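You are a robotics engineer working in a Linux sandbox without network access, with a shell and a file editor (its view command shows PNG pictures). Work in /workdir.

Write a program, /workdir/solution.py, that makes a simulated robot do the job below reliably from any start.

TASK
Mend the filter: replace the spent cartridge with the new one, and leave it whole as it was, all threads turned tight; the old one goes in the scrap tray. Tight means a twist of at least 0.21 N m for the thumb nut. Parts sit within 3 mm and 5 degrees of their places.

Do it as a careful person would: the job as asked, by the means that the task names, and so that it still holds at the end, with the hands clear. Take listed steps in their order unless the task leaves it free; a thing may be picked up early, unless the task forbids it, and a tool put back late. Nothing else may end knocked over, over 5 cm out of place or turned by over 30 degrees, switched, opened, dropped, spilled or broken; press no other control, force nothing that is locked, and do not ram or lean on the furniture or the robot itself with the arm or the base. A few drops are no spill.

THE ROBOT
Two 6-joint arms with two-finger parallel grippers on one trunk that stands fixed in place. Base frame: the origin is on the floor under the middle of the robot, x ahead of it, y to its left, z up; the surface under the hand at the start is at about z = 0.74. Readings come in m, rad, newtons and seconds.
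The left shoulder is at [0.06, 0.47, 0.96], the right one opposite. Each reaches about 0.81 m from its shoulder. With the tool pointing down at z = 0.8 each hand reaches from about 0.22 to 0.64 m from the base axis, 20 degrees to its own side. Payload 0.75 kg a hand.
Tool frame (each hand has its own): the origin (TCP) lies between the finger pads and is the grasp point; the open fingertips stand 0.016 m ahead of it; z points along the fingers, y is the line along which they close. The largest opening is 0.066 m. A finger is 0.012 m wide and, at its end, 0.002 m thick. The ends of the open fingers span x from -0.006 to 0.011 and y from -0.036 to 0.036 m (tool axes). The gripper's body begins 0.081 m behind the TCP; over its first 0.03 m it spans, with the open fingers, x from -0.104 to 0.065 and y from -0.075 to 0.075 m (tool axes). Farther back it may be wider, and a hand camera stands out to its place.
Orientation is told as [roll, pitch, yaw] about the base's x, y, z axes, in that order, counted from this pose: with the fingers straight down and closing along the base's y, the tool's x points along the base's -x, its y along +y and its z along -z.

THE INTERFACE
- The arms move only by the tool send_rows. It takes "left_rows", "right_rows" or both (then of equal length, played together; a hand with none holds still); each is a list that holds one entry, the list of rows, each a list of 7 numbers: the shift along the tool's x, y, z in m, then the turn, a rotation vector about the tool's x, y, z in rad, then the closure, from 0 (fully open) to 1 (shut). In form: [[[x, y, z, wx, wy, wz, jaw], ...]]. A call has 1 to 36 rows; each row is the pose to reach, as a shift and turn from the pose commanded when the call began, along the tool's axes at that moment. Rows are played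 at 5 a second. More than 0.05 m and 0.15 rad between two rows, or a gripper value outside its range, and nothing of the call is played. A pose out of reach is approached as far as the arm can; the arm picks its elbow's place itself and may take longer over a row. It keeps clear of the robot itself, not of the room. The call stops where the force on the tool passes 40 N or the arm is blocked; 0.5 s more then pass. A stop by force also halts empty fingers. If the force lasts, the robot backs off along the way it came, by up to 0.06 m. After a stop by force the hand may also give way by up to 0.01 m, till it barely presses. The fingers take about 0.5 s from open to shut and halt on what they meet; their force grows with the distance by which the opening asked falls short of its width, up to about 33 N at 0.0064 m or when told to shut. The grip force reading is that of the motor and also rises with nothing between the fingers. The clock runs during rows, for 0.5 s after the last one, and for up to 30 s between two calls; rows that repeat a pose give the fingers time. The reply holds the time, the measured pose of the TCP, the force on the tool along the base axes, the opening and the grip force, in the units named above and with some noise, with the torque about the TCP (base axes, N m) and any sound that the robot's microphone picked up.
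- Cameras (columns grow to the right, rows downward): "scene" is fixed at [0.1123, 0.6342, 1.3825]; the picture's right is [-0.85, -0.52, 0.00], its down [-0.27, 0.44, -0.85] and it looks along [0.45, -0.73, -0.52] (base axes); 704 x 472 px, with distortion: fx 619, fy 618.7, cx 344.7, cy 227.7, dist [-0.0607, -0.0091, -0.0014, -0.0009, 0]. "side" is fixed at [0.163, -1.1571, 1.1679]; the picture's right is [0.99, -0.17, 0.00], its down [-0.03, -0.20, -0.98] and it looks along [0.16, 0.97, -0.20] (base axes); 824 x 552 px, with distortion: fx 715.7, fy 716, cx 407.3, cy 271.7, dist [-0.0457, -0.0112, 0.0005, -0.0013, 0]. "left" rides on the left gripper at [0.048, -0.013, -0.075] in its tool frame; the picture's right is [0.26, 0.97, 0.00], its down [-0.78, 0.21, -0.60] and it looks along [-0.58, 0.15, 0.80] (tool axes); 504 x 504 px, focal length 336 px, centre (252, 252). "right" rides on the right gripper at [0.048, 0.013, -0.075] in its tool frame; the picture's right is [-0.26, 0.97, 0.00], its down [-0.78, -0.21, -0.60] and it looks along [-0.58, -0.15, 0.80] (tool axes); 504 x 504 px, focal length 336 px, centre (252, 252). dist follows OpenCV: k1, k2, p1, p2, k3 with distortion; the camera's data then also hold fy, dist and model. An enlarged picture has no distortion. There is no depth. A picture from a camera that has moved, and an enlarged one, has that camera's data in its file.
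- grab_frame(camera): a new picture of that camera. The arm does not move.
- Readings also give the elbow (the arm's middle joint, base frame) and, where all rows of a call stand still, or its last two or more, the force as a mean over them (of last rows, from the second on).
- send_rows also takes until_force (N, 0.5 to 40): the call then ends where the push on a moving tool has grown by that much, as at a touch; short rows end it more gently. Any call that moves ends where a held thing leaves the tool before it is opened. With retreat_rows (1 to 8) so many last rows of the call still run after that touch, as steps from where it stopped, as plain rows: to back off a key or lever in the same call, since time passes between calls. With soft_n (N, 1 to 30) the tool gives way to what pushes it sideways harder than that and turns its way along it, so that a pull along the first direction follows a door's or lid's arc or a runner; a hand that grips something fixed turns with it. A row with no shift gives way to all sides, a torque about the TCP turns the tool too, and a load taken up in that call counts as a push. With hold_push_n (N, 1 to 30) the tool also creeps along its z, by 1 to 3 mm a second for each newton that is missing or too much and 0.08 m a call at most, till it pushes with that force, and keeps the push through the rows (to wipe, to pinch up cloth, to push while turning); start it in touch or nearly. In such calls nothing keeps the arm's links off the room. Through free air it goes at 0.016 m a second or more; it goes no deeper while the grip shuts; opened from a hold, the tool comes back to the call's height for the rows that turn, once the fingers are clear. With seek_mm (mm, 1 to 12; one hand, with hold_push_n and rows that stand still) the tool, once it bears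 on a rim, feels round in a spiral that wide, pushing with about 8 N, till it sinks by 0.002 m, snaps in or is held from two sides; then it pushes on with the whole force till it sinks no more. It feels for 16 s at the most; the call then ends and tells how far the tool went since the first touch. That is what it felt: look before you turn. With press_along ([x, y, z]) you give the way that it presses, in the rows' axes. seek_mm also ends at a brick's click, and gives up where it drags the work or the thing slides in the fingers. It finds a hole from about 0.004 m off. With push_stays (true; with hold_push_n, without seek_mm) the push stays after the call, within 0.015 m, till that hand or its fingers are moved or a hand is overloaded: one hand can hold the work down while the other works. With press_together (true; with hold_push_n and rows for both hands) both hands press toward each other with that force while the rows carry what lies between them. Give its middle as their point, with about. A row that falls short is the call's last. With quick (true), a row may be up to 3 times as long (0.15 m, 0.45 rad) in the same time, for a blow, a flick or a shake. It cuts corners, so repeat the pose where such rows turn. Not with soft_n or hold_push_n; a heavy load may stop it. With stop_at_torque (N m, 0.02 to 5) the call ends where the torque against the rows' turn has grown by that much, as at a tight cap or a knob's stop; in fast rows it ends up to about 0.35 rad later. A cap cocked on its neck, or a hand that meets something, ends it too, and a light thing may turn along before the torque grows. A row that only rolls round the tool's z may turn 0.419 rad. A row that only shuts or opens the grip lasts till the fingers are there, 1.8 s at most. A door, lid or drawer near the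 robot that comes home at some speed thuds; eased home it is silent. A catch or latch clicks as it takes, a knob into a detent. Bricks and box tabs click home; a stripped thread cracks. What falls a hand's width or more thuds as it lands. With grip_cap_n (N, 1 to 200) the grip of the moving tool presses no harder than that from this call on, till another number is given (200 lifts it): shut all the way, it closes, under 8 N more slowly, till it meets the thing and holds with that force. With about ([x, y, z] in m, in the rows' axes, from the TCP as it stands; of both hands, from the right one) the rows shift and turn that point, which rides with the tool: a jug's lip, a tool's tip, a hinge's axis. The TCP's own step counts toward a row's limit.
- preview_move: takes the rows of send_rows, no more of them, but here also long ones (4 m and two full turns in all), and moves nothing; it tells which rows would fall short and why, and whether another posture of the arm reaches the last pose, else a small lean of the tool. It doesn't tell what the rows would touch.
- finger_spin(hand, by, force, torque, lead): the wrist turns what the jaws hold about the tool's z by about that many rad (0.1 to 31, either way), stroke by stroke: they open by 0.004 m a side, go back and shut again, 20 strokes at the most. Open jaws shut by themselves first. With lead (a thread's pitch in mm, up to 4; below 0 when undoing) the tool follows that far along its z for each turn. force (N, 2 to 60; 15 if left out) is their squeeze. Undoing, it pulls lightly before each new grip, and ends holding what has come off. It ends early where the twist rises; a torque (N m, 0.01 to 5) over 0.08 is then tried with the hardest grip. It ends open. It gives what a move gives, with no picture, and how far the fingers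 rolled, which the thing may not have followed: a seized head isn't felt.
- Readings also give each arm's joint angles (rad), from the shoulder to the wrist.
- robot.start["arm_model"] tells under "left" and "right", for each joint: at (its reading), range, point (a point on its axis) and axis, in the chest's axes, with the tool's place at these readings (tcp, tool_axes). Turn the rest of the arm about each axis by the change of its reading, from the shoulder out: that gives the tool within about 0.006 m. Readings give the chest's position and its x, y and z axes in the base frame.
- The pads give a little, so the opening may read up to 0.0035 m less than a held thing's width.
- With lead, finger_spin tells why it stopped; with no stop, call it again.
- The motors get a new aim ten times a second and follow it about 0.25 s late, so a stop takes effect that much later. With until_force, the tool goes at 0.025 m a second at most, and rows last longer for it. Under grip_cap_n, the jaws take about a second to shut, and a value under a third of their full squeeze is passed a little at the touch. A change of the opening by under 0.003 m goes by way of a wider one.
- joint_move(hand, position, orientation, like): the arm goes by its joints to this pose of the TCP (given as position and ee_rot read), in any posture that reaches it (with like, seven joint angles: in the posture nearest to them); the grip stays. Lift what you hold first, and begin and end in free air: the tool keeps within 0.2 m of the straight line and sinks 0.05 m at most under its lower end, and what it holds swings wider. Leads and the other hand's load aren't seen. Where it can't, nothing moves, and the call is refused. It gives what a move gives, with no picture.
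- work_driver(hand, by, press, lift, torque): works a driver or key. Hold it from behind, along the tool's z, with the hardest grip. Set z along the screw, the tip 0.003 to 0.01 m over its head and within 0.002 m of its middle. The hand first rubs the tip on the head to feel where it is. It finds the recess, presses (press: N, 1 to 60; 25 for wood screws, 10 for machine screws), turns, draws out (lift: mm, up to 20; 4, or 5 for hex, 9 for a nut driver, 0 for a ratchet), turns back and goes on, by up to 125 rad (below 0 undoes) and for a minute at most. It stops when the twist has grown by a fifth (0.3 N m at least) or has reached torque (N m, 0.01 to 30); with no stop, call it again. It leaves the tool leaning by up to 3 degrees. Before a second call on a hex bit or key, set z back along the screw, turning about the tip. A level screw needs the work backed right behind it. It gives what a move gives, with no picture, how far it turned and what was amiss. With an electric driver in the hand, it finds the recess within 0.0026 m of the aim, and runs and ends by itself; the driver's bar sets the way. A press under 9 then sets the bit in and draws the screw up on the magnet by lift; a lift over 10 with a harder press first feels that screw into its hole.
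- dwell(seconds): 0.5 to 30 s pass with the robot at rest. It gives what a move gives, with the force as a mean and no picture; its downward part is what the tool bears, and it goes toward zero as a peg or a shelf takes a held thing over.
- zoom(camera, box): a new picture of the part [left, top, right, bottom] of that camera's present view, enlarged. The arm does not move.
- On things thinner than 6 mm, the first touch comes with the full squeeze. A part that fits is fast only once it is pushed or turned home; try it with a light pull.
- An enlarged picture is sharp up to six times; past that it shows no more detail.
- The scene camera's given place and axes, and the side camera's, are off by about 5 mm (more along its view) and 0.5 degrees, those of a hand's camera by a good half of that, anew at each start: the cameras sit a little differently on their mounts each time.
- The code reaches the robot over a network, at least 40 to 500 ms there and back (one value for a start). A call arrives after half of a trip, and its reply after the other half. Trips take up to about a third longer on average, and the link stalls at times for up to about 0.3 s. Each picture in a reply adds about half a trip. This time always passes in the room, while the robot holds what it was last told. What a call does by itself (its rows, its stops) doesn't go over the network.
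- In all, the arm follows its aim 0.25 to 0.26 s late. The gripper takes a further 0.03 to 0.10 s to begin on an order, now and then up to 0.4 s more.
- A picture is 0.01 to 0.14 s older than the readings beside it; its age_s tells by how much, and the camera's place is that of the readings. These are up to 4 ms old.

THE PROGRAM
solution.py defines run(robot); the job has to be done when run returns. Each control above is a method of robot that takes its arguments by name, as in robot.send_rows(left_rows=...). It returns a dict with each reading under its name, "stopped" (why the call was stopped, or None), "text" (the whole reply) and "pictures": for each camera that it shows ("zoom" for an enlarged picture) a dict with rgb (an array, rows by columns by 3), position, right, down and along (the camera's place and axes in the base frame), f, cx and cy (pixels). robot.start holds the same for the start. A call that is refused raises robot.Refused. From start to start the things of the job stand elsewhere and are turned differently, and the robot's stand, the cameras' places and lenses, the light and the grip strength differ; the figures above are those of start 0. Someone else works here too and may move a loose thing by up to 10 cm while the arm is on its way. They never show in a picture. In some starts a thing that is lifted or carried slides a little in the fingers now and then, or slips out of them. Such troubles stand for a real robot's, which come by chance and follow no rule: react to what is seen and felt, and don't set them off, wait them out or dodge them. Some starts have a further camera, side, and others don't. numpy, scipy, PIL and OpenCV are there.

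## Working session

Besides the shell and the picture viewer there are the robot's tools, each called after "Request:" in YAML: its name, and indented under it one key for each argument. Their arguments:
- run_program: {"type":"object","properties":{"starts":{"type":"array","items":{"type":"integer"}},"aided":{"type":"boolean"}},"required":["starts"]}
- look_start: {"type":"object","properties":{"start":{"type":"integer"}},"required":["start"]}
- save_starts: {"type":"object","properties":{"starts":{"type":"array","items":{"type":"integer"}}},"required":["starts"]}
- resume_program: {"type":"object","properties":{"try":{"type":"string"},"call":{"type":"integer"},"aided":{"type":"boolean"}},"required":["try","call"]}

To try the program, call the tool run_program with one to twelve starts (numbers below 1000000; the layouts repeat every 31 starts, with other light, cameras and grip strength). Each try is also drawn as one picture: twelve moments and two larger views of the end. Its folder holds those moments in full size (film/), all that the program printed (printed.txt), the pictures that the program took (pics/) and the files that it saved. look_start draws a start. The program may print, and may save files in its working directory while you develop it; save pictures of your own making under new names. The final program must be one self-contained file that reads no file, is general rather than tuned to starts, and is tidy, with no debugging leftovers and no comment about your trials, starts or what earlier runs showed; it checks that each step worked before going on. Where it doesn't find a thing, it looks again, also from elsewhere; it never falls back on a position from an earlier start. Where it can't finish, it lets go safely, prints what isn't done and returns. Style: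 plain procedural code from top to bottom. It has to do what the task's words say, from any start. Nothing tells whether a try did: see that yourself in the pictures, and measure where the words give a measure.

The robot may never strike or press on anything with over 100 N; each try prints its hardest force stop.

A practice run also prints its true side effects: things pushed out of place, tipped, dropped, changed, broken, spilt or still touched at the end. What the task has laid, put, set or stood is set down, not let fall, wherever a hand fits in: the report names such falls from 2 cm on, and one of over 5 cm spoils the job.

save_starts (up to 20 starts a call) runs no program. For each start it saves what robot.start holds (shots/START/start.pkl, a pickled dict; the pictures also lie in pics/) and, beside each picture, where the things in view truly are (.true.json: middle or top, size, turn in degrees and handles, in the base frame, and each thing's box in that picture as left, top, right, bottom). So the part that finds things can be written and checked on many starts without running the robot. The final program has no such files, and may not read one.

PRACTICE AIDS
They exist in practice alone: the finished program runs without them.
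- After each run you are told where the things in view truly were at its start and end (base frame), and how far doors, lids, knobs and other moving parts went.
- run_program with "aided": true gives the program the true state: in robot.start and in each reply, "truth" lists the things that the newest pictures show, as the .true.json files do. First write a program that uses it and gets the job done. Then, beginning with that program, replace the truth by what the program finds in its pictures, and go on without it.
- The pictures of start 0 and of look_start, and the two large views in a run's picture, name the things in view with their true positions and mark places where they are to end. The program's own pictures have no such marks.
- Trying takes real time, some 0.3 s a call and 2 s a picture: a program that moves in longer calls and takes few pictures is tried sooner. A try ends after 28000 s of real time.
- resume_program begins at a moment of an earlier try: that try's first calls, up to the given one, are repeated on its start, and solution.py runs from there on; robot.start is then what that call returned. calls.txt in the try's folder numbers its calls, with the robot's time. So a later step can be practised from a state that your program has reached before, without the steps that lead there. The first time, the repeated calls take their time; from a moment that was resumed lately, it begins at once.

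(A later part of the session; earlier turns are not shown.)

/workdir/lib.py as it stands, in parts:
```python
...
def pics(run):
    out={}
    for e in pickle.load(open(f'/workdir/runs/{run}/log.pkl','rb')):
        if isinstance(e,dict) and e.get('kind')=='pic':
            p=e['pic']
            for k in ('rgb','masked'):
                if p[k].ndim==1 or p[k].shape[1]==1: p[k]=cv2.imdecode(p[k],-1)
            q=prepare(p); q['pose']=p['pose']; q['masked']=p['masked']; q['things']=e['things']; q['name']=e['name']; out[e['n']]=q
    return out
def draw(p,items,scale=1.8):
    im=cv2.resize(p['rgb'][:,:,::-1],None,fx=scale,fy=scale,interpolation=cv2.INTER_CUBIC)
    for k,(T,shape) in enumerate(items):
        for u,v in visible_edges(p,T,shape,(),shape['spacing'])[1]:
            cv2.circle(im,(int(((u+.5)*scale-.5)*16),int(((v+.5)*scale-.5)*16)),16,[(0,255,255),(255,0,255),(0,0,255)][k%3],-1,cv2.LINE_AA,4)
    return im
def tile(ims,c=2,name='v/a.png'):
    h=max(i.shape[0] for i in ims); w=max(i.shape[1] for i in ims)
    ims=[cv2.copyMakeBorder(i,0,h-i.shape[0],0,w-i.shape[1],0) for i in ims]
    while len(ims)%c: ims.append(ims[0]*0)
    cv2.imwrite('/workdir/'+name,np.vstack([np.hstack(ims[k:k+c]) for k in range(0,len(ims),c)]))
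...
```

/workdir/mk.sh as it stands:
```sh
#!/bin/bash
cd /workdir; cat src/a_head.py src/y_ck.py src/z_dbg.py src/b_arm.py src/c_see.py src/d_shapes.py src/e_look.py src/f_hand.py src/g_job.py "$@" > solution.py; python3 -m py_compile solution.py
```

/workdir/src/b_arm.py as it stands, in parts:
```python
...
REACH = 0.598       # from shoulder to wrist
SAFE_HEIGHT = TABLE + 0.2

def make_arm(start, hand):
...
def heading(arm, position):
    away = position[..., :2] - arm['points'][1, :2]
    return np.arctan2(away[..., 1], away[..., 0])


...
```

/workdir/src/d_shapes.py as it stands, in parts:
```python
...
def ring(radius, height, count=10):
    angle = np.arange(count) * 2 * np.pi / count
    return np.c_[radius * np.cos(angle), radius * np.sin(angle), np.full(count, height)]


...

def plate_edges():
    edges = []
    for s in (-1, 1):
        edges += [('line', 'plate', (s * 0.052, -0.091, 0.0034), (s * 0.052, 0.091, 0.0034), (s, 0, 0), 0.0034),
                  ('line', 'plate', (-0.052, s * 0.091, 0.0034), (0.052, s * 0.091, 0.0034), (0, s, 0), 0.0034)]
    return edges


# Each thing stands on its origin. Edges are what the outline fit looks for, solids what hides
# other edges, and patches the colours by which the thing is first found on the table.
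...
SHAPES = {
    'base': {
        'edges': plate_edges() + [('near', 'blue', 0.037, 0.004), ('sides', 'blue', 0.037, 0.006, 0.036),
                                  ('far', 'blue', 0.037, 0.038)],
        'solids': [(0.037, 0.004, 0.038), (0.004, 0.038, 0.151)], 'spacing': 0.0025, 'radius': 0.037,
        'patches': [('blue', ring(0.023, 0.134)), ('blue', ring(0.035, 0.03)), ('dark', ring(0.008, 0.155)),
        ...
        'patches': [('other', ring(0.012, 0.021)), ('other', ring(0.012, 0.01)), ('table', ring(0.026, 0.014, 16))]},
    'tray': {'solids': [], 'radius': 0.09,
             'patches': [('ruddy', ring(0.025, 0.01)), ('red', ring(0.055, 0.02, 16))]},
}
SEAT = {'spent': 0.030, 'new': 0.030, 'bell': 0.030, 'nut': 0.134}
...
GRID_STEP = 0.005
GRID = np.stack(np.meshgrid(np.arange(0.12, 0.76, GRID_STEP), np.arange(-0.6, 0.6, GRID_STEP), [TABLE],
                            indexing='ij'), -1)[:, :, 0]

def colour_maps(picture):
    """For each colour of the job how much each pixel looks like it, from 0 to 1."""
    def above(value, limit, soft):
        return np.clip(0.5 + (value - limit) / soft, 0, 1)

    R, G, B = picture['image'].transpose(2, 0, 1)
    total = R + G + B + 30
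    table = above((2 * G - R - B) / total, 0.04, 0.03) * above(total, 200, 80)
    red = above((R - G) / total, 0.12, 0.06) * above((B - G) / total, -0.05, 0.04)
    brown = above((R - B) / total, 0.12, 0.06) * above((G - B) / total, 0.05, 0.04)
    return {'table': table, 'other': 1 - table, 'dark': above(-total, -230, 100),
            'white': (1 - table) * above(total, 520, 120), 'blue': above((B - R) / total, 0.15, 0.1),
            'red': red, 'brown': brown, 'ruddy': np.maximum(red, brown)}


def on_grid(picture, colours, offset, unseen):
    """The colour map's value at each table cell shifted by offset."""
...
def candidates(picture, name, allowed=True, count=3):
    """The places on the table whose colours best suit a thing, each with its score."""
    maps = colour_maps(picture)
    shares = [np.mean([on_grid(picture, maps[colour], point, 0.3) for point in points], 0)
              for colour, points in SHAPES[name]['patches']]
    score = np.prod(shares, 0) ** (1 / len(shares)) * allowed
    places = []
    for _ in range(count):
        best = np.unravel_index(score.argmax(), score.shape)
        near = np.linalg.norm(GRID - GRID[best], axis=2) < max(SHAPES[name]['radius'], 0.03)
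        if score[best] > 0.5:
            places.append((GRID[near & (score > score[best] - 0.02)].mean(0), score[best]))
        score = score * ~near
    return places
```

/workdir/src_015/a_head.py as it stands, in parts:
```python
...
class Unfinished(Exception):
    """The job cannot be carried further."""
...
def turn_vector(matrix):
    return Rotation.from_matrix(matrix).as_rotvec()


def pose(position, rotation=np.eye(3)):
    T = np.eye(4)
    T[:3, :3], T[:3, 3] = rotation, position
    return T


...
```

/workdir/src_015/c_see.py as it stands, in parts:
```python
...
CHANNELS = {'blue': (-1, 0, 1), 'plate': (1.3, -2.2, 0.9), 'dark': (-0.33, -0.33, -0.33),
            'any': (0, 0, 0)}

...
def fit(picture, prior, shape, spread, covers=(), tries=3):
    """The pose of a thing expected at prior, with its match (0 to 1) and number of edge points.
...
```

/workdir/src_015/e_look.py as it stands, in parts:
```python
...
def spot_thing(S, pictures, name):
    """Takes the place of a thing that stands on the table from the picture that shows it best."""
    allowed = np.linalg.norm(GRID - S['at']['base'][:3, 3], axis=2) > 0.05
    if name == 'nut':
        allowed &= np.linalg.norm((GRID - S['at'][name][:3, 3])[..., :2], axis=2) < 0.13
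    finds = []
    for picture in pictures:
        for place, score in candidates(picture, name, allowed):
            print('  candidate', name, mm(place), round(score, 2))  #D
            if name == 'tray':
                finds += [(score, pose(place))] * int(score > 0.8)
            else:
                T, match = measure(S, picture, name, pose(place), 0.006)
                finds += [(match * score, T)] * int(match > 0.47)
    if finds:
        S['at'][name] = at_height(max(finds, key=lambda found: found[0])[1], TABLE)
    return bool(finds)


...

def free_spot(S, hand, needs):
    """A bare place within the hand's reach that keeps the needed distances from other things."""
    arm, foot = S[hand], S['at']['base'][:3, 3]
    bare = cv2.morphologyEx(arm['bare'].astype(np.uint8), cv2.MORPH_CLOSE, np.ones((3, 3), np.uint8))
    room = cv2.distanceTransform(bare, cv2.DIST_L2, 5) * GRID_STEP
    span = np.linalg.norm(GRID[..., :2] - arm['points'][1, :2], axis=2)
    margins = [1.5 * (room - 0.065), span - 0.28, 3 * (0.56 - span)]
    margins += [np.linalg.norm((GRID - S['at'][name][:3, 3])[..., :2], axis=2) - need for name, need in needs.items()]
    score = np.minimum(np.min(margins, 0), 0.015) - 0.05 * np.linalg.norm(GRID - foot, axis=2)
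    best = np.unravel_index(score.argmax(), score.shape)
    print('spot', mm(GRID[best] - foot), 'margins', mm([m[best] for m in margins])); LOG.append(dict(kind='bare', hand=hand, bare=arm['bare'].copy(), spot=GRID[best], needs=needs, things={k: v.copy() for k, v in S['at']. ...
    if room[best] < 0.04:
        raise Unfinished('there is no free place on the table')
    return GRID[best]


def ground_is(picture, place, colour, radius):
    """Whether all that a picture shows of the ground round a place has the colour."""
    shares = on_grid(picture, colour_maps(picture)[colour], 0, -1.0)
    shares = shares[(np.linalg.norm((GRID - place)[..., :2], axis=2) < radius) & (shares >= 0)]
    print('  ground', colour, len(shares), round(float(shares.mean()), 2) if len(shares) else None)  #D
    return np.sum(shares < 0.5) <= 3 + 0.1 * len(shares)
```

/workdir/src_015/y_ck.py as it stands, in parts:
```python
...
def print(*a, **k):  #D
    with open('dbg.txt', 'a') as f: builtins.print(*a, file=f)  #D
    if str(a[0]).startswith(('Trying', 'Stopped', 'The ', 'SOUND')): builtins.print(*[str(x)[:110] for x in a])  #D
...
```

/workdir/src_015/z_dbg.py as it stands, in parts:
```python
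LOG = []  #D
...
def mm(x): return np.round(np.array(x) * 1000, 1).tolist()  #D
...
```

```bash
cd /workdir; python3 - <<'E'
def sub(f, a, b, n=1):
    s=open('src/'+f).read(); assert s.count(a)>=1, (f,a); open('src/'+f,'w').write(s.replace(a,b) if n==0 else s.replace(a,b,n))
s=open('src/d_shapes.py').read()
a=s.index('def plate_edges'); b=s.index('# Each thing stands')
s=s[:a]+'''def rectangle(channel, x, y, height, wall):
    """The edges of a flat thing with these half sizes; the wall shows on the sides that face the eye."""
    edges = []
    for s in (-1, 1):
        edges += [('line', channel, (s * x, -y, height), (s * x, y, height), (s, 0, 0), wall),
                  ('line', channel, (-x, s * y, height), (x, s * y, height), (0, s, 0), wall)]
    return edges


'''+s[b:]
s=s.replace("""plate_edges() + [('near', 'blue', 0.037, 0.004), ('sides', 'blue', 0.037, 0.006, 0.036),
                                  ('far', 'blue', 0.037, 0.038)],""","""rectangle('plate', 0.052, 0.091, 0.0034, 0.0034) + [
            ('near', 'blue', 0.037, 0.004), ('sides', 'blue', 0.037, 0.006, 0.036), ('far', 'blue', 0.037, 0.038)],""")
s=s.replace("""    'tray': {'solids': [], 'radius': 0.09,
             'patches': [('ruddy', ring(0.025, 0.01)), ('red', ring(0.055, 0.02, 16))]},""","""    'tray': {
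        'edges': rectangle('red', 0.06, 0.075, 0.027, 0.027), 'solids': [], 'spacing': 0.003, 'radius': 0.09,
        'patches': [('ruddy', ring(0.025, 0.01)), ('ruddy', ring(0.057, 0.02, 16)), ('table', ring(0.1, 0.02, 24))]},""")
open('src/d_shapes.py','w').write(s)
sub('c_see.py', "'any': (0, 0, 0)}", "'red': (0.6, -0.6, 0), 'any': (0, 0, 0)}")
E
cat > t1.py <<'E'
from lib import *
ims=[]
for run in ('015_start0','015_start19','015_start10','015_start7'):
    P=pics(run); k=0
    for n,p in P.items():
        th=p['things']
        if p['name']=='survey' and n>7:
            for q,s in candidates(p,'tray',count=1):
                if s<0.7: continue
                T,m,c=fit(p,pose(q,th['base'][:3,:3]),SHAPES['tray'],np.diag([.012,.012,.002,.01,.01,.1]),tries=2)
                print(run,n,mm(q-th['base'][:3,3]),round(s,2),mm(T[:3,3]-th['base'][:3,3]),mm(turn_vector(T[:3,:3])),round(m,2),c)
                if k<3: ims.append(draw(p,[(T,SHAPES['tray'])],1.2)); k+=1
tile(ims,3)
E
OPENBLAS_NUM_THREADS=1 python3 t1.py
```

```text
015_start0 8 [10.5, -186.8, 0.0] 0.93 [11.3, -209.4, -3.8] [17.5, 4.1, 51.2] 0.51 180
015_start0 23 [20.8, -174.7, -0.0] 0.86 [15.2, -206.0, -2.3] [16.3, 4.8, 61.0] 0.61 121
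015_start0 29 [15.8, -185.9, 0.0] 0.92 [16.5, -207.5, -3.7] [16.0, 1.9, 53.4] 0.51 180
015_start0 39 [-9.6, -190.1, 0.0] 0.78 [4.8, -205.8, 0.0] [-0.4, 0.6, 49.2] 0.51 94
015_start0 40 [-7.6, -212.2, 0.0] 0.97 [-9.6, -208.0, -1.5] [2.8, 7.1, 54.2] 0.52 176
015_start19 8 [-9.2, -219.2, 0.0] 0.91 [-2.8, -216.7, 1.8] [-1.6, 1.4, -4.0] 0.5 140
015_start19 9 [-8.5, -217.1, 0.0] 1.0 [-9.4, -217.8, -0.8] [3.5, 5.2, -2.9] 0.5 180
015_start19 10 [-13.5, -224.2, 0.0] 0.81 [-11.4, -216.8, -1.8] [-6.8, -4.4, -0.0] 0.68 130
015_start19 14 [-8.0, -230.2, 0.0] 0.86 [-6.6, -217.3, -2.4] [1.4, 5.5, -5.6] 0.48 113
015_start19 16 [-9.5, -218.7, 0.0] 0.82 [-10.5, -215.5, -3.0] [-3.8, -0.5, -4.8] 0.7 113
015_start19 22 [-8.9, -220.6, 0.0] 0.92 [-2.3, -217.3, 2.1] [-2.4, 1.2, -6.2] 0.5 138
015_start19 23 [-8.9, -215.6, 0.0] 1.0 [-9.3, -217.2, -0.9] [3.1, 5.6, -5.1] 0.49 180
015_start19 24 [-12.8, -227.1, 0.0] 0.81 [-11.5, -216.5, -2.1] [-7.0, -4.4, -3.0] 0.67 129
015_start19 25 [-13.9, -198.1, 0.0] 0.75 [-14.6, -222.1, -1.2] [9.6, 4.3, -4.2] 0.58 128
015_start19 28 [-8.5, -237.1, 0.0] 0.74 [-12.1, -216.3, -0.0] [-0.3, 0.5, -2.4] 0.63 53
015_start19 29 [-9.1, -222.0, 0.0] 0.92 [-10.9, -218.0, -0.6] [0.2, 1.0, -4.2] 0.69 149
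015_start19 30 [-11.4, -213.6, 0.0] 0.96 [-6.5, -217.3, 1.4] [-2.9, 1.9, -3.0] 0.44 160
015_start19 31 [-18.7, -207.9, 0.0] 0.82 [-7.2, -216.2, -0.1] [0.4, 5.8, 11.2] 0.37 101
015_start19 35 [-16.4, -208.1, 0.0] 0.9 [-12.9, -222.5, -3.1] [11.1, 5.2, -4.6] 0.52 180
015_start19 43 [-10.1, -220.6, 0.0] 0.92 [-6.0, -217.2, 2.0] [-2.5, 1.8, -6.8] 0.43 151
015_start19 44 [-8.5, -219.2, 0.0] 1.0 [-9.9, -217.9, -0.3] [1.1, 1.0, -4.7] 0.6 180
015_start19 45 [-18.2, -226.6, 0.0] 0.79 [-11.6, -217.1, -1.0] [-3.2, -2.3, -4.1] 0.69 127
015_start19 46 [-11.4, -203.1, 0.0] 0.75 [-14.6, -222.1, -1.2] [9.7, 3.3, -3.0] 0.58 124
015_start19 49 [-8.9, -231.9, 0.0] 0.76 [-11.9, -216.0, 0.3] [0.0, -0.4, -3.7] 0.69 71
015_start19 50 [-9.5, -225.6, 0.0] 0.92 [-11.2, -218.1, 0.4] [0.0, 0.4, -4.9] 0.7 146
015_start19 51 [-8.9, -218.1, 0.0] 0.97 [-8.2, -217.5, 0.8] [-5.6, 4.0, -2.2] 0.45 166
015_start19 52 [-9.2, -219.2, 0.0] 0.89 [-7.3, -218.6, -1.7] [-0.7, 7.7, -11.2] 0.44 123
015_start19 56 [-16.4, -210.6, -0.0] 0.9 [-12.8, -222.7, -2.9] [10.2, 5.0, -6.3] 0.52 180
015_start19 64 [-12.6, -214.4, 0.0] 0.89 [-6.3, -217.1, 1.1] [-1.3, 0.1, 1.3] 0.55 146
015_start19 65 [-11.4, -218.1, 0.0] 0.89 [-6.8, -217.5, 0.8] [-1.3, 0.5, -0.1] 0.56 145
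015_start19 66 [-11.4, -218.1, 0.0] 0.89 [-6.7, -217.3, 0.7] [-1.4, 0.4, -0.4] 0.56 145
015_start19 67 [-12.6, -201.9, 0.0] 0.75 [-14.6, -222.0, -1.0] [9.8, 2.6, -1.7] 0.58 124
015_start19 70 [-13.9, -213.1, 0.0] 0.88 [-6.3, -217.5, 0.7] [-1.2, 0.2, 0.3] 0.58 144
015_start19 71 [-13.5, -214.2, 0.0] 0.85 [-6.2, -217.5, 0.8] [-1.0, 0.4, 0.7] 0.57 144
015_start19 72 [-16.4, -207.3, -0.0] 0.84 [-6.1, -217.2, 0.7] [-0.7, 0.4, -1.4] 0.56 143
015_start19 73 [-11.4, -215.6, 0.0] 0.84 [-6.0, -217.4, 0.6] [-0.7, 0.3, -1.4] 0.57 143
015_start19 77 [-15.4, -207.6, 0.0] 0.89 [-12.9, -222.6, -2.9] [10.6, 4.8, -5.5] 0.5 180
015_start19 85 [-11.4, -219.4, 0.0] 0.94 [-8.0, -217.6, 0.0] [1.2, 2.9, -6.0] 0.51 155
015_start19 86 [-10.1, -220.6, 0.0] 0.95 [-8.2, -218.1, 0.1] [1.0, 2.6, -5.7] 0.51 155
015_start19 87 [-11.4, -220.6, 0.0] 0.93 [-8.1, -218.2, 0.1] [1.1, 3.1, -6.3] 0.51 156
015_start19 88 [-13.0, -199.0, -0.0] 0.75 [-14.7, -221.9, -1.2] [10.1, 4.3, -3.2] 0.58 126
015_start19 91 [-10.5, -222.0, 0.0] 0.93 [-8.2, -218.1, -0.2] [0.9, 3.6, -6.6] 0.48 155
015_start19 92 [-10.8, -222.3, 0.0] 0.92 [-7.8, -218.2, -0.5] [1.4, 5.4, -8.8] 0.46 151
015_start19 93 [-10.7, -221.2, 0.0] 0.93 [-8.6, -218.5, -1.2] [2.2, 7.2, -11.3] 0.45 152
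015_start19 94 [-10.7, -221.2, 0.0] 0.93 [-8.6, -218.6, -1.2] [2.1, 7.3, -12.1] 0.46 151
015_start19 98 [-15.1, -206.9, 0.0] 0.9 [-12.8, -222.5, -2.7] [10.5, 4.9, -4.8] 0.5 180
015_start19 106 [-8.9, -218.1, 0.0] 1.0 [-9.6, -218.2, -1.4] [-1.0, 5.8, -4.5] 0.5 180
015_start19 107 [-8.9, -218.1, 0.0] 1.0 [-9.6, -217.9, -1.4] [-1.1, 5.7, -5.6] 0.5 180
015_start19 108 [-8.9, -218.1, 0.0] 1.0 [-9.6, -218.2, -1.5] [-1.3, 5.7, -6.0] 0.5 180
015_start19 109 [-13.9, -203.1, 0.0] 0.77 [-14.1, -223.0, -1.7] [8.8, 5.7, -8.8] 0.57 133
015_start19 112 [-8.9, -218.1, 0.0] 1.0 [-9.5, -218.1, -1.3] [-0.7, 5.4, -5.8] 0.51 180
015_start19 113 [-8.9, -218.1, 0.0] 1.0 [-9.4, -217.8, -0.9] [-0.3, 4.4, -6.0] 0.51 180
015_start19 114 [-8.9, -218.1, 0.0] 1.0 [-9.4, -218.0, -0.6] [0.1, 3.7, -5.8] 0.51 180
015_start19 115 [-8.9, -218.1, 0.0] 1.0 [-9.6, -217.9, -0.7] [-0.0, 3.1, -5.6] 0.52 180
015_start19 119 [-16.4, -208.1, 0.0] 0.9 [-12.8, -222.9, -3.0] [10.4, 5.1, -6.0] 0.51 180
015_start10 8 [-5.1, -211.4, 0.0] 0.97 [-2.8, -217.8, -3.6] [6.7, 3.8, 3.8] 0.51 180
015_start10 14 [-0.6, -207.4, 0.0] 0.92 [-1.3, -217.0, -4.0] [9.0, 5.4, 7.6] 0.52 177
015_start10 20 [-1.8, -208.1, 0.0] 0.96 [-1.3, -216.7, -4.1] [8.7, 4.8, 6.9] 0.5 180
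015_start10 30 [-0.1, -211.4, 0.0] 0.93 [-2.8, -216.9, -3.1] [9.2, -0.1, 9.8] 0.45 180
015_start10 53 [-1.6, -209.4, 0.0] 0.93 [-0.3, -218.2, -3.1] [5.3, 2.6, 4.4] 0.43 180
015_start7 8 [-5.3, -206.5, 0.0] 0.95 [-4.4, -219.0, -3.2] [11.1, 2.5, 10.6] 0.55 180
015_start7 20 [-1.5, -195.2, 0.0] 0.9 [-2.3, -215.4, -3.2] [14.6, 4.7, 18.3] 0.57 154
015_start7 26 [-2.8, -202.2, 0.0] 0.94 [-1.2, -216.1, -3.8] [14.2, 3.4, 17.9] 0.54 180
015_start7 36 [-13.4, -200.9, 0.0] 0.9 [-13.0, -211.3, -1.8] [-1.5, 5.5, 12.6] 0.53 133
015_start7 37 [-10.8, -230.5, 0.0] 0.89 [-14.3, -209.8, -3.3] [-2.7, 5.4, 11.6] 0.58 131
```

View /workdir/v/a.png

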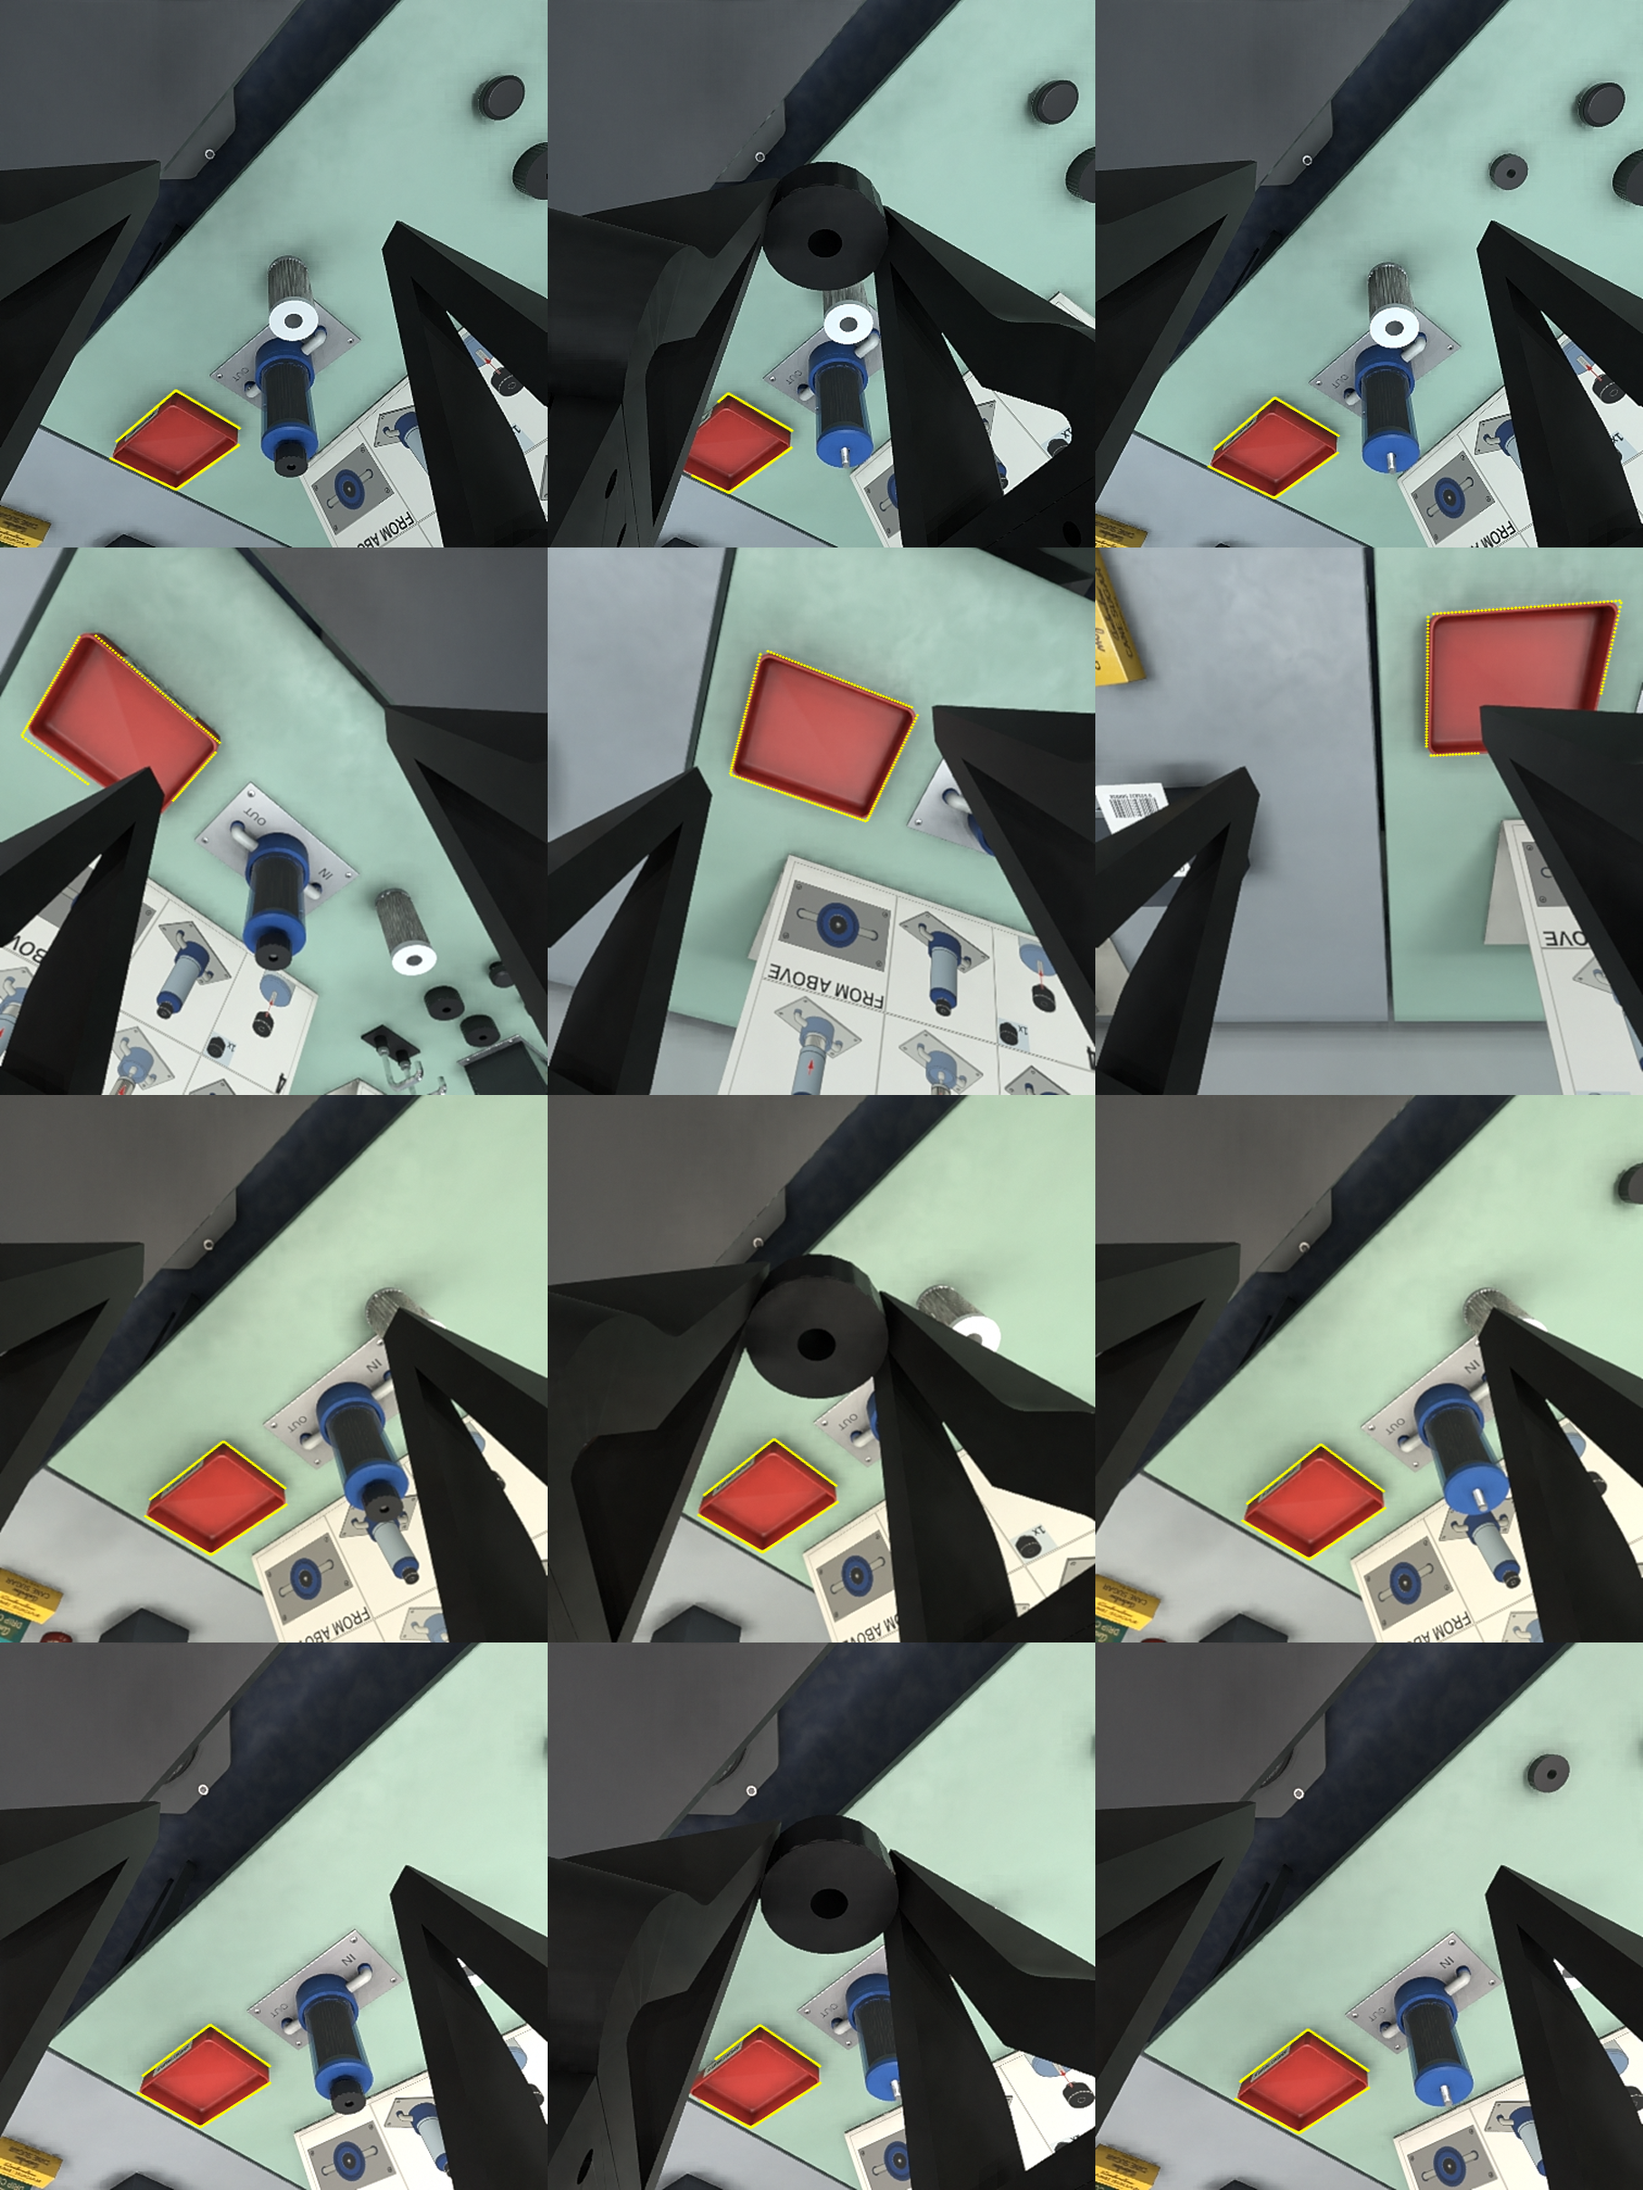

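```bash
cd /workdir; python3 - <<'E'
def sub(f, a, b, n=1):
    s=open('src/'+f).read(); assert s.count(a)>=1, (f,a); open('src/'+f,'w').write(s.replace(a,b) if n==0 else s.replace(a,b,n))
def cut(f, a, b, new):
    s=open('src/'+f).read(); i=s.index(a); j=s.index(b,i) if b else len(s); open('src/'+f,'w').write(s[:i]+new+s[j:])
old=open('src_015/d_shapes.py').read()
cut('d_shapes.py','def rectangle','# Each thing stands', old[old.index('def plate_edges'):old.index('# Each thing stands')])
sub('d_shapes.py',"""rectangle('plate', 0.052, 0.091, 0.0034, 0.0034) + [
            ('near', 'blue', 0.037, 0.004), ('sides', 'blue', 0.037, 0.006, 0.036), ('far', 'blue', 0.037, 0.038)],""","""plate_edges() + [('near', 'blue', 0.037, 0.004), ('sides', 'blue', 0.037, 0.006, 0.036),
                                  ('far', 'blue', 0.037, 0.038)],""")
sub('d_shapes.py',"'edges': rectangle('red', 0.06, 0.075, 0.027, 0.027), 'solids': [], 'spacing': 0.003, 'radius': 0.09,","'solids': [], 'radius': 0.09,")
sub('d_shapes.py',"'red': red, 'brown': brown,","'brown': brown,")
sub('c_see.py', "'red': (0.6, -0.6, 0), 'any': (0, 0, 0)}", "'any': (0, 0, 0)}")

sub('e_look.py', """    if name == 'nut':
        allowed &= np.linalg.norm((GRID - S['at'][name][:3, 3])[..., :2], axis=2) < 0.13
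""", """    if name == 'nut':
        allowed &= S['bare at first']
""")
sub('e_look.py', "allowed = np.linalg.norm(GRID - S['at']['base'][:3, 3], axis=2) > 0.05", "allowed = distances(S['at']['base'][:3, 3]) > 0.05")
sub('d_shapes.py', "def colour_maps", '''def distances(place):
    return np.linalg.norm(GRID[..., :2] - place[:2], axis=2)


def colour_maps''')
sub('d_shapes.py', "np.linalg.norm(GRID - GRID[best], axis=2) <", "distances(GRID[best]) <")
sub('e_look.py', "(np.linalg.norm((GRID - place)[..., :2], axis=2) < radius)", "(distances(place) < radius)")
cut('e_look.py','def free_spot','def ground_is','''def free_spot(S, hand, needs, body=(0.0, 0.0)):
    """A bare place in the hand's reach, well on the table, with the needed gaps to other things.

    The gaps count from the gripper's body, given by its half length and width, if that comes low.
    """
    arm, foot = S[hand], S['at']['base'][:3, 3]
    bare = cv2.morphologyEx(arm['bare'].astype(np.uint8), cv2.MORPH_CLOSE, np.ones((3, 3), np.uint8))
    room = cv2.distanceTransform(bare, cv2.DIST_L2, 5) * GRID_STEP
    span, yaw = distances(arm['points'][1]), heading(arm, GRID)
    margins = [1.5 * (room - 0.06), 2 * (GRID[..., 0] - PLATFORM), span - 0.28, 3 * (0.57 - span)]
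    for name, need in needs.items():
        x, y, _ = np.moveaxis(S['at'][name][:3, 3] - GRID, 2, 0)
        ahead, aside = x * np.cos(yaw) + y * np.sin(yaw) - body[0] / 4, y * np.cos(yaw) - x * np.sin(yaw)
        margins.append(np.hypot(np.maximum(abs(ahead) - body[0], 0), np.maximum(abs(aside) - body[1], 0)) - need)
    score = np.minimum(np.min(margins, 0), 0.015) - 0.05 * (distances(foot) + np.abs(GRID[..., 0] - foot[0]))
    best = np.unravel_index(score.argmax(), score.shape)
    print('spot', mm(GRID[best] - foot), 'margins', mm([m[best] for m in margins])); LOG.append(dict(kind='bare', hand=hand, bare=arm['bare'].copy(), spot=GRID[best], needs=needs, things={k: v.copy() for k, v in S['at'].items()}))  #D
    if room[best] < 0.04:
        raise Unfinished('there is no free place on the table')
    return GRID[best]


''')
sub('b_arm.py', "SAFE_HEIGHT =", "PLATFORM = 0.265    # a hand comes down to the table only this far ahead of the robot's platform\nSAFE_HEIGHT =")
E
cat > t1.py <<'E'
from lib import *
import builtins
ims=[]
for run in sorted(glob.glob('runs/015_*')):
    L=[e for e in pickle.load(open(run+'/log.pkl','rb')) if e.get('kind')=='bare']
    if not L: continue
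    st=pickle.load(open('shots/%s/start.pkl'%run.split('start')[1],'rb'))
    e=L[1] if len(L)>1 and 'nut' in L[1]['needs'] else L[0]; hand=L[0]['hand']; S={hand:make_arm(st,hand),'at':dict(L[0]['things'])}
    P=pics(run[5:]); S[hand]['bare']=np.any([on_grid(P[n], colour_maps(P[n])['table'], 0, 0.0) > 0.5 for n in (8,9,10)], 0)
    builtins.print(run)
    nut=free_spot(S,hand,{'base':0.035,'new':0.028},(0.085,0.075)); S['at']['nut']=pose(nut)
    bell=free_spot(S,hand,{'base':0.12,'new':0.12,'tray':0.13,'nut':0.075})
    im=np.repeat(S[hand]['bare'][...,None].astype(np.uint8)*150,3,2); im=cv2.resize(im,None,fx=2,fy=2,interpolation=0)
    def px(p): return (int((p[1]+0.6)/0.005*2),int((p[0]-0.12)/0.005*2))
    for p,r,c in ((nut,.016,(0,0,255)),(bell,.029,(255,0,0)),(S['at']['new'][:3,3],.023,(255,255,255)),(S['at']['base'][:3,3],.037,(255,255,0))): cv2.circle(im,px(p),int(r*400),c,2)
    cv2.putText(im,run[9:],(5,240),0,0.6,(0,255,255),1); ims.append(im)
tile(ims,3)
E
OPENBLAS_NUM_THREADS=1 python3 t1.py
```

```text
runs/015_start0
spot [-0.9, 173.6, 0.0] margins [30.0, 360.0, 190.3, 299.2, 31.7, 15.3]
spot [-125.9, -51.4, 0.0] margins [15.0, 110.0, 279.1, 32.7, 16.0, 32.2, 74.8, 182.4]
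runs/015_start1
spot [-126.3, -101.9, 0.0] margins [22.4, 80.0, 143.1, 440.6, 15.0, 109.7]
spot [-131.3, -11.9, 0.0] margins [19.4, 70.0, 216.8, 219.7, 11.8, 57.4, 111.1, 15.1]
runs/015_start10
spot [2.4, 213.6, 0.0] margins [58.4, 370.0, 126.7, 489.9, 95.5, 17.8]
spot [-117.6, -66.4, 0.0] margins [15.0, 130.0, 198.5, 274.4, 15.1, 61.7, 54.9, 229.6]
runs/015_start13
spot [63.5, 156.5, 0.0] margins [19.4, 460.0, 198.7, 273.9, 58.7, 35.1]
spot [-121.5, -63.5, 0.0] margins [15.0, 90.0, 208.7, 243.8, 17.1, 130.5, 61.5, 212.4]
runs/015_start18
spot [-122.3, -105.6, 0.0] margins [17.9, 20.0, 81.0, 626.9, 16.4, 79.3]
spot [132.7, -135.6, 0.0] margins [16.5, 530.0, 257.1, 98.8, 69.7, 232.6, 32.8, 181.8]
runs/015_start19
spot [-111.4, -100.6, 0.0] margins [4.5, 10.0, 82.2, 623.3, 5.3, 111.5]
spot [128.6, -270.6, 0.0] margins [11.9, 490.0, 187.2, 308.3, 179.6, 342.1, 30.5, 219.1]
runs/015_start2
spot [1.1, 160.1, 0.0] margins [15.0, 340.0, 173.5, 349.6, 23.0, 106.2]
spot [1.1, 250.1, 0.0] margins [45.0, 340.0, 129.6, 481.1, 130.1, 166.7, 332.1, 15.0]
runs/015_start23
spot [-114.0, 54.9, 0.0] margins [15.0, 140.0, 273.2, 50.3, 16.2, 25.8]
spot [-119.0, -65.1, 0.0] margins [15.0, 130.0, 170.1, 359.8, 15.6, 147.4, 49.6, 45.1]
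runs/015_start3
spot [-130.4, -20.5, 0.0] margins [15.0, 90.0, 279.0, 33.1, 15.8, 145.8]
spot [-65.4, 149.5, 0.0] margins [14.9, 220.0, 176.2, 341.4, 43.1, 17.0, 241.8, 107.0]
runs/015_start4
spot [55.2, 154.7, -0.0] margins [18.0, 540.0, 252.1, 113.6, 53.0, 16.2]
spot [-74.8, 149.7, -0.0] margins [14.9, 280.0, 143.1, 440.7, 47.3, 19.9, 242.3, 55.1]
runs/015_start7
spot [-117.8, -51.5, 0.0] margins [15.0, 190.0, 252.6, 112.1, 16.3, 125.7]
spot [-117.8, 68.5, 0.0] margins [15.0, 190.0, 158.7, 393.9, 16.2, 34.5, 172.9, 45.0]
```

View /workdir/v/a.png

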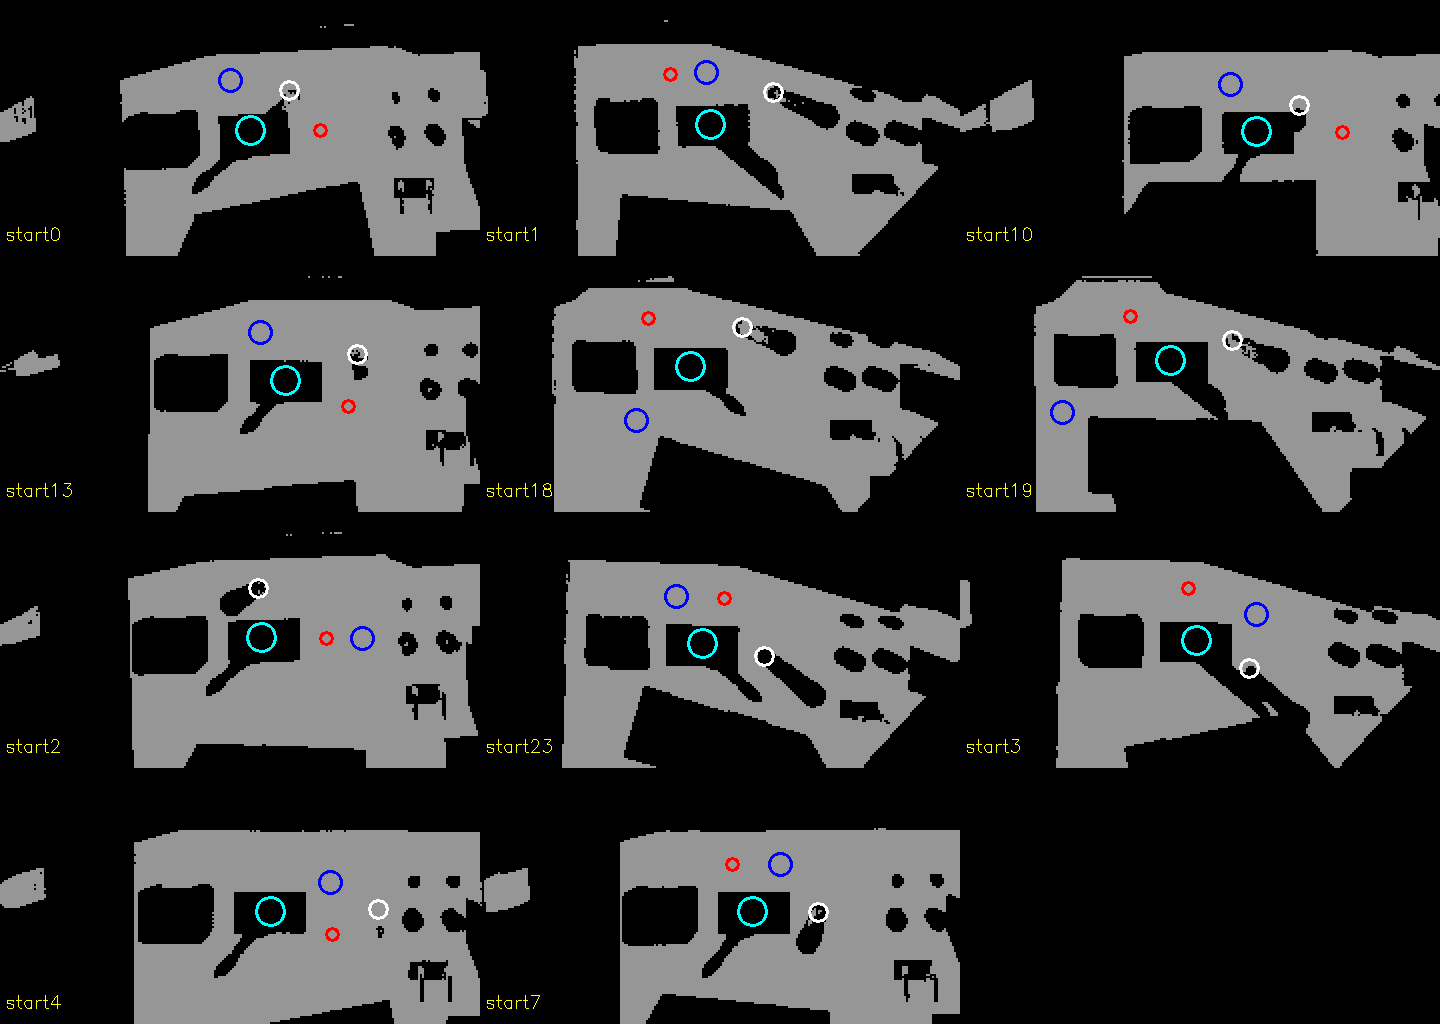

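```bash
cd /workdir; cat > ed.py <<'E'
def sub(f, a, b, n=1):
    s=open('src/'+f).read(); assert s.count(a)>=1, (f,a); open('src/'+f,'w').write(s.replace(a,b) if n==0 else s.replace(a,b,n))
def cut(f, a, b, new):
    s=open('src/'+f).read(); i=s.index(a); j=s.index(b,i) if b else len(s); open('src/'+f,'w').write(s[:i]+new+s[j:])
E
python3 - <<'E'
from ed import *
cut('e_look.py','def free_spot','def ground_is','''def free_spot(S, hand, name):
    """A bare place for a part in the hand's reach, clear of other things and not behind the filter."""
    arm, foot = S[hand], S['at']['base'][:3, 3]
    bare = cv2.morphologyEx(arm['bare'].astype(np.uint8), cv2.MORPH_CLOSE, np.ones((3, 3), np.uint8))
    room = cv2.distanceTransform(bare, cv2.DIST_L2, 5) * GRID_STEP
    span, yaw, depth = distances(arm['points'][1]), heading(arm, GRID), GRID[..., 0]
    margins = [room - 0.05, span - 0.28, 3 * (0.57 - span), foot[0] + 0.015 - depth,
               2 * (depth - PLATFORM + SHAPES[name]['pad'] / 4)]
    for other in set(S['at']) - {name, *S['mounted']}:
        x, y, _ = np.moveaxis(S['at'][other][:3, 3] - GRID, 2, 0)
        if name != 'nut':
            margins.append(np.hypot(x, y) - {'nut': 0.07, 'base': 0.11}.get(other, 0.12))
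        elif other != 'tray':
            # At the nut the gripper's body comes lower than the tops of the other parts.
            ahead, aside = x * np.cos(yaw) + y * np.sin(yaw), y * np.cos(yaw) - x * np.sin(yaw)
            margins.append(np.hypot(np.maximum(abs(ahead - 0.02) - 0.085, 0), np.maximum(abs(aside) - 0.075, 0))
                           - SHAPES[other]['radius'])
    score = np.minimum(np.min(margins, 0), 0.015) + 0.05 * (depth - distances(foot))
    best = np.unravel_index(score.argmax(), score.shape)
    print('spot', mm(GRID[best] - foot), 'margins', mm([m[best] for m in margins])); LOG.append(dict(kind='bare', hand=hand, bare=arm['bare'].copy(), spot=GRID[best], things={k: v.copy() for k, v in S['at'].items()}))  #D
    if room[best] < 0.04:
        raise Unfinished('there is no free place on the table')
    return GRID[best]


''')
sub('b_arm.py','PLATFORM = 0.265 ','PLATFORM = 0.268 ')
E
sed -i "s/nut=free_spot(S,hand,{.*; S\['at'\]\['nut'\]=pose(nut)/S['mounted']={'spent':0,'bell':0}; nut=free_spot(S,hand,'nut'); S['at']['nut']=pose(nut)/; s/bell=free_spot(S,hand,{.*/bell=free_spot(S,hand,'bell')/; s/e=L\[1\] if.*else L\[0\]; //" t1.py; OPENBLAS_NUM_THREADS=1 python3 t1.py | paste - - - | cut -c10-230
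```

```text
start0	spot [-0.9, 168.6, 0.0] margins [25.0, 193.2, 290.5, 15.9, 361.0, 16.5, 24.7]	spot [-115.9, -51.4, 0.0] margins [28.9, 283.8, 18.6, 130.9, 167.0, 178.2, 30.8, 16.8, 78.3]
start1	spot [-121.3, -106.9, 0.0] margins [18.0, 142.0, 444.0, 136.3, 91.0, 118.4, 16.0]	spot [-126.3, -1.9, 0.0] margins [24.9, 227.9, 186.2, 141.3, 117.0, 35.1, 46.4, 16.3, 127.2]
start10	spot [-2.6, 208.6, 0.0] margins [43.0, 123.4, 499.9, 17.6, 361.0, 17.1, 86.3]	spot [-112.6, -56.4, 0.0] margins [15.0, 193.2, 290.4, 127.6, 177.0, 216.9, 50.7, 16.0, 69.9]
start13	spot [-116.5, -53.5, 0.0] margins [15.0, 202.8, 261.7, 131.5, 101.0, 118.0, 15.2]	spot [-116.5, 46.5, 0.0] margins [18.0, 121.3, 506.0, 131.5, 137.0, 30.0, 23.6, 15.4, 166.0]
start18	spot [-117.3, -110.6, 0.0] margins [14.9, 80.1, 629.8, 132.3, 31.0, 89.3, 17.2]	spot [-122.3, -25.6, 0.0] margins [25.0, 148.0, 426.1, 137.3, 57.0, 15.1, 37.1, 14.9, 100.3]
start19	spot [-111.4, -105.6, 0.0] margins [10.0, 78.2, 635.5, 126.4, 11.0, 121.8, 8.9]	spot [-116.4, -25.6, 0.0] margins [8.0, 143.1, 440.7, 131.4, 37.0, 10.2, 72.4, 9.2, 78.1]
start2	spot [-3.9, 160.1, 0.0] margins [20.0, 169.3, 362.0, 18.9, 331.0, 108.4, 17.6]	spot [-3.9, 245.1, 0.0] margins [46.0, 127.1, 488.6, 18.9, 367.0, 15.0, 160.1, 135.1, 337.2]
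start23	spot [-109.0, 64.9, 0.0] margins [15.0, 284.4, 16.8, 124.0, 151.0, 20.8, 14.8]	spot [-114.0, -55.1, 0.0] margins [15.0, 181.1, 326.8, 129.0, 177.0, 50.1, 136.3, 16.6, 65.5]
start3	spot [-85.4, 134.5, 0.0] margins [17.0, 173.9, 348.3, 100.4, 181.0, 20.0, 15.7]	spot [-115.4, 49.5, 0.0] margins [18.9, 225.1, 194.8, 130.4, 157.0, 20.1, 84.2, 15.5, 167.0]
start4	spot [-114.8, -60.3, -0.0] margins [15.0, 267.7, 66.9, 129.8, 201.0, 227.3, 16.9]	spot [-64.8, 149.7, -0.0] margins [18.0, 151.3, 416.2, 79.8, 337.0, 145.9, 15.3, 53.1, 250.7]
start7	spot [-112.8, -61.5, 0.0] margins [15.0, 263.7, 78.9, 127.8, 201.0, 135.2, 15.8]	spot [-112.8, 58.5, 0.0] margins [15.0, 169.4, 361.7, 127.8, 237.0, 50.0, 37.1, 17.0, 171.8]
```

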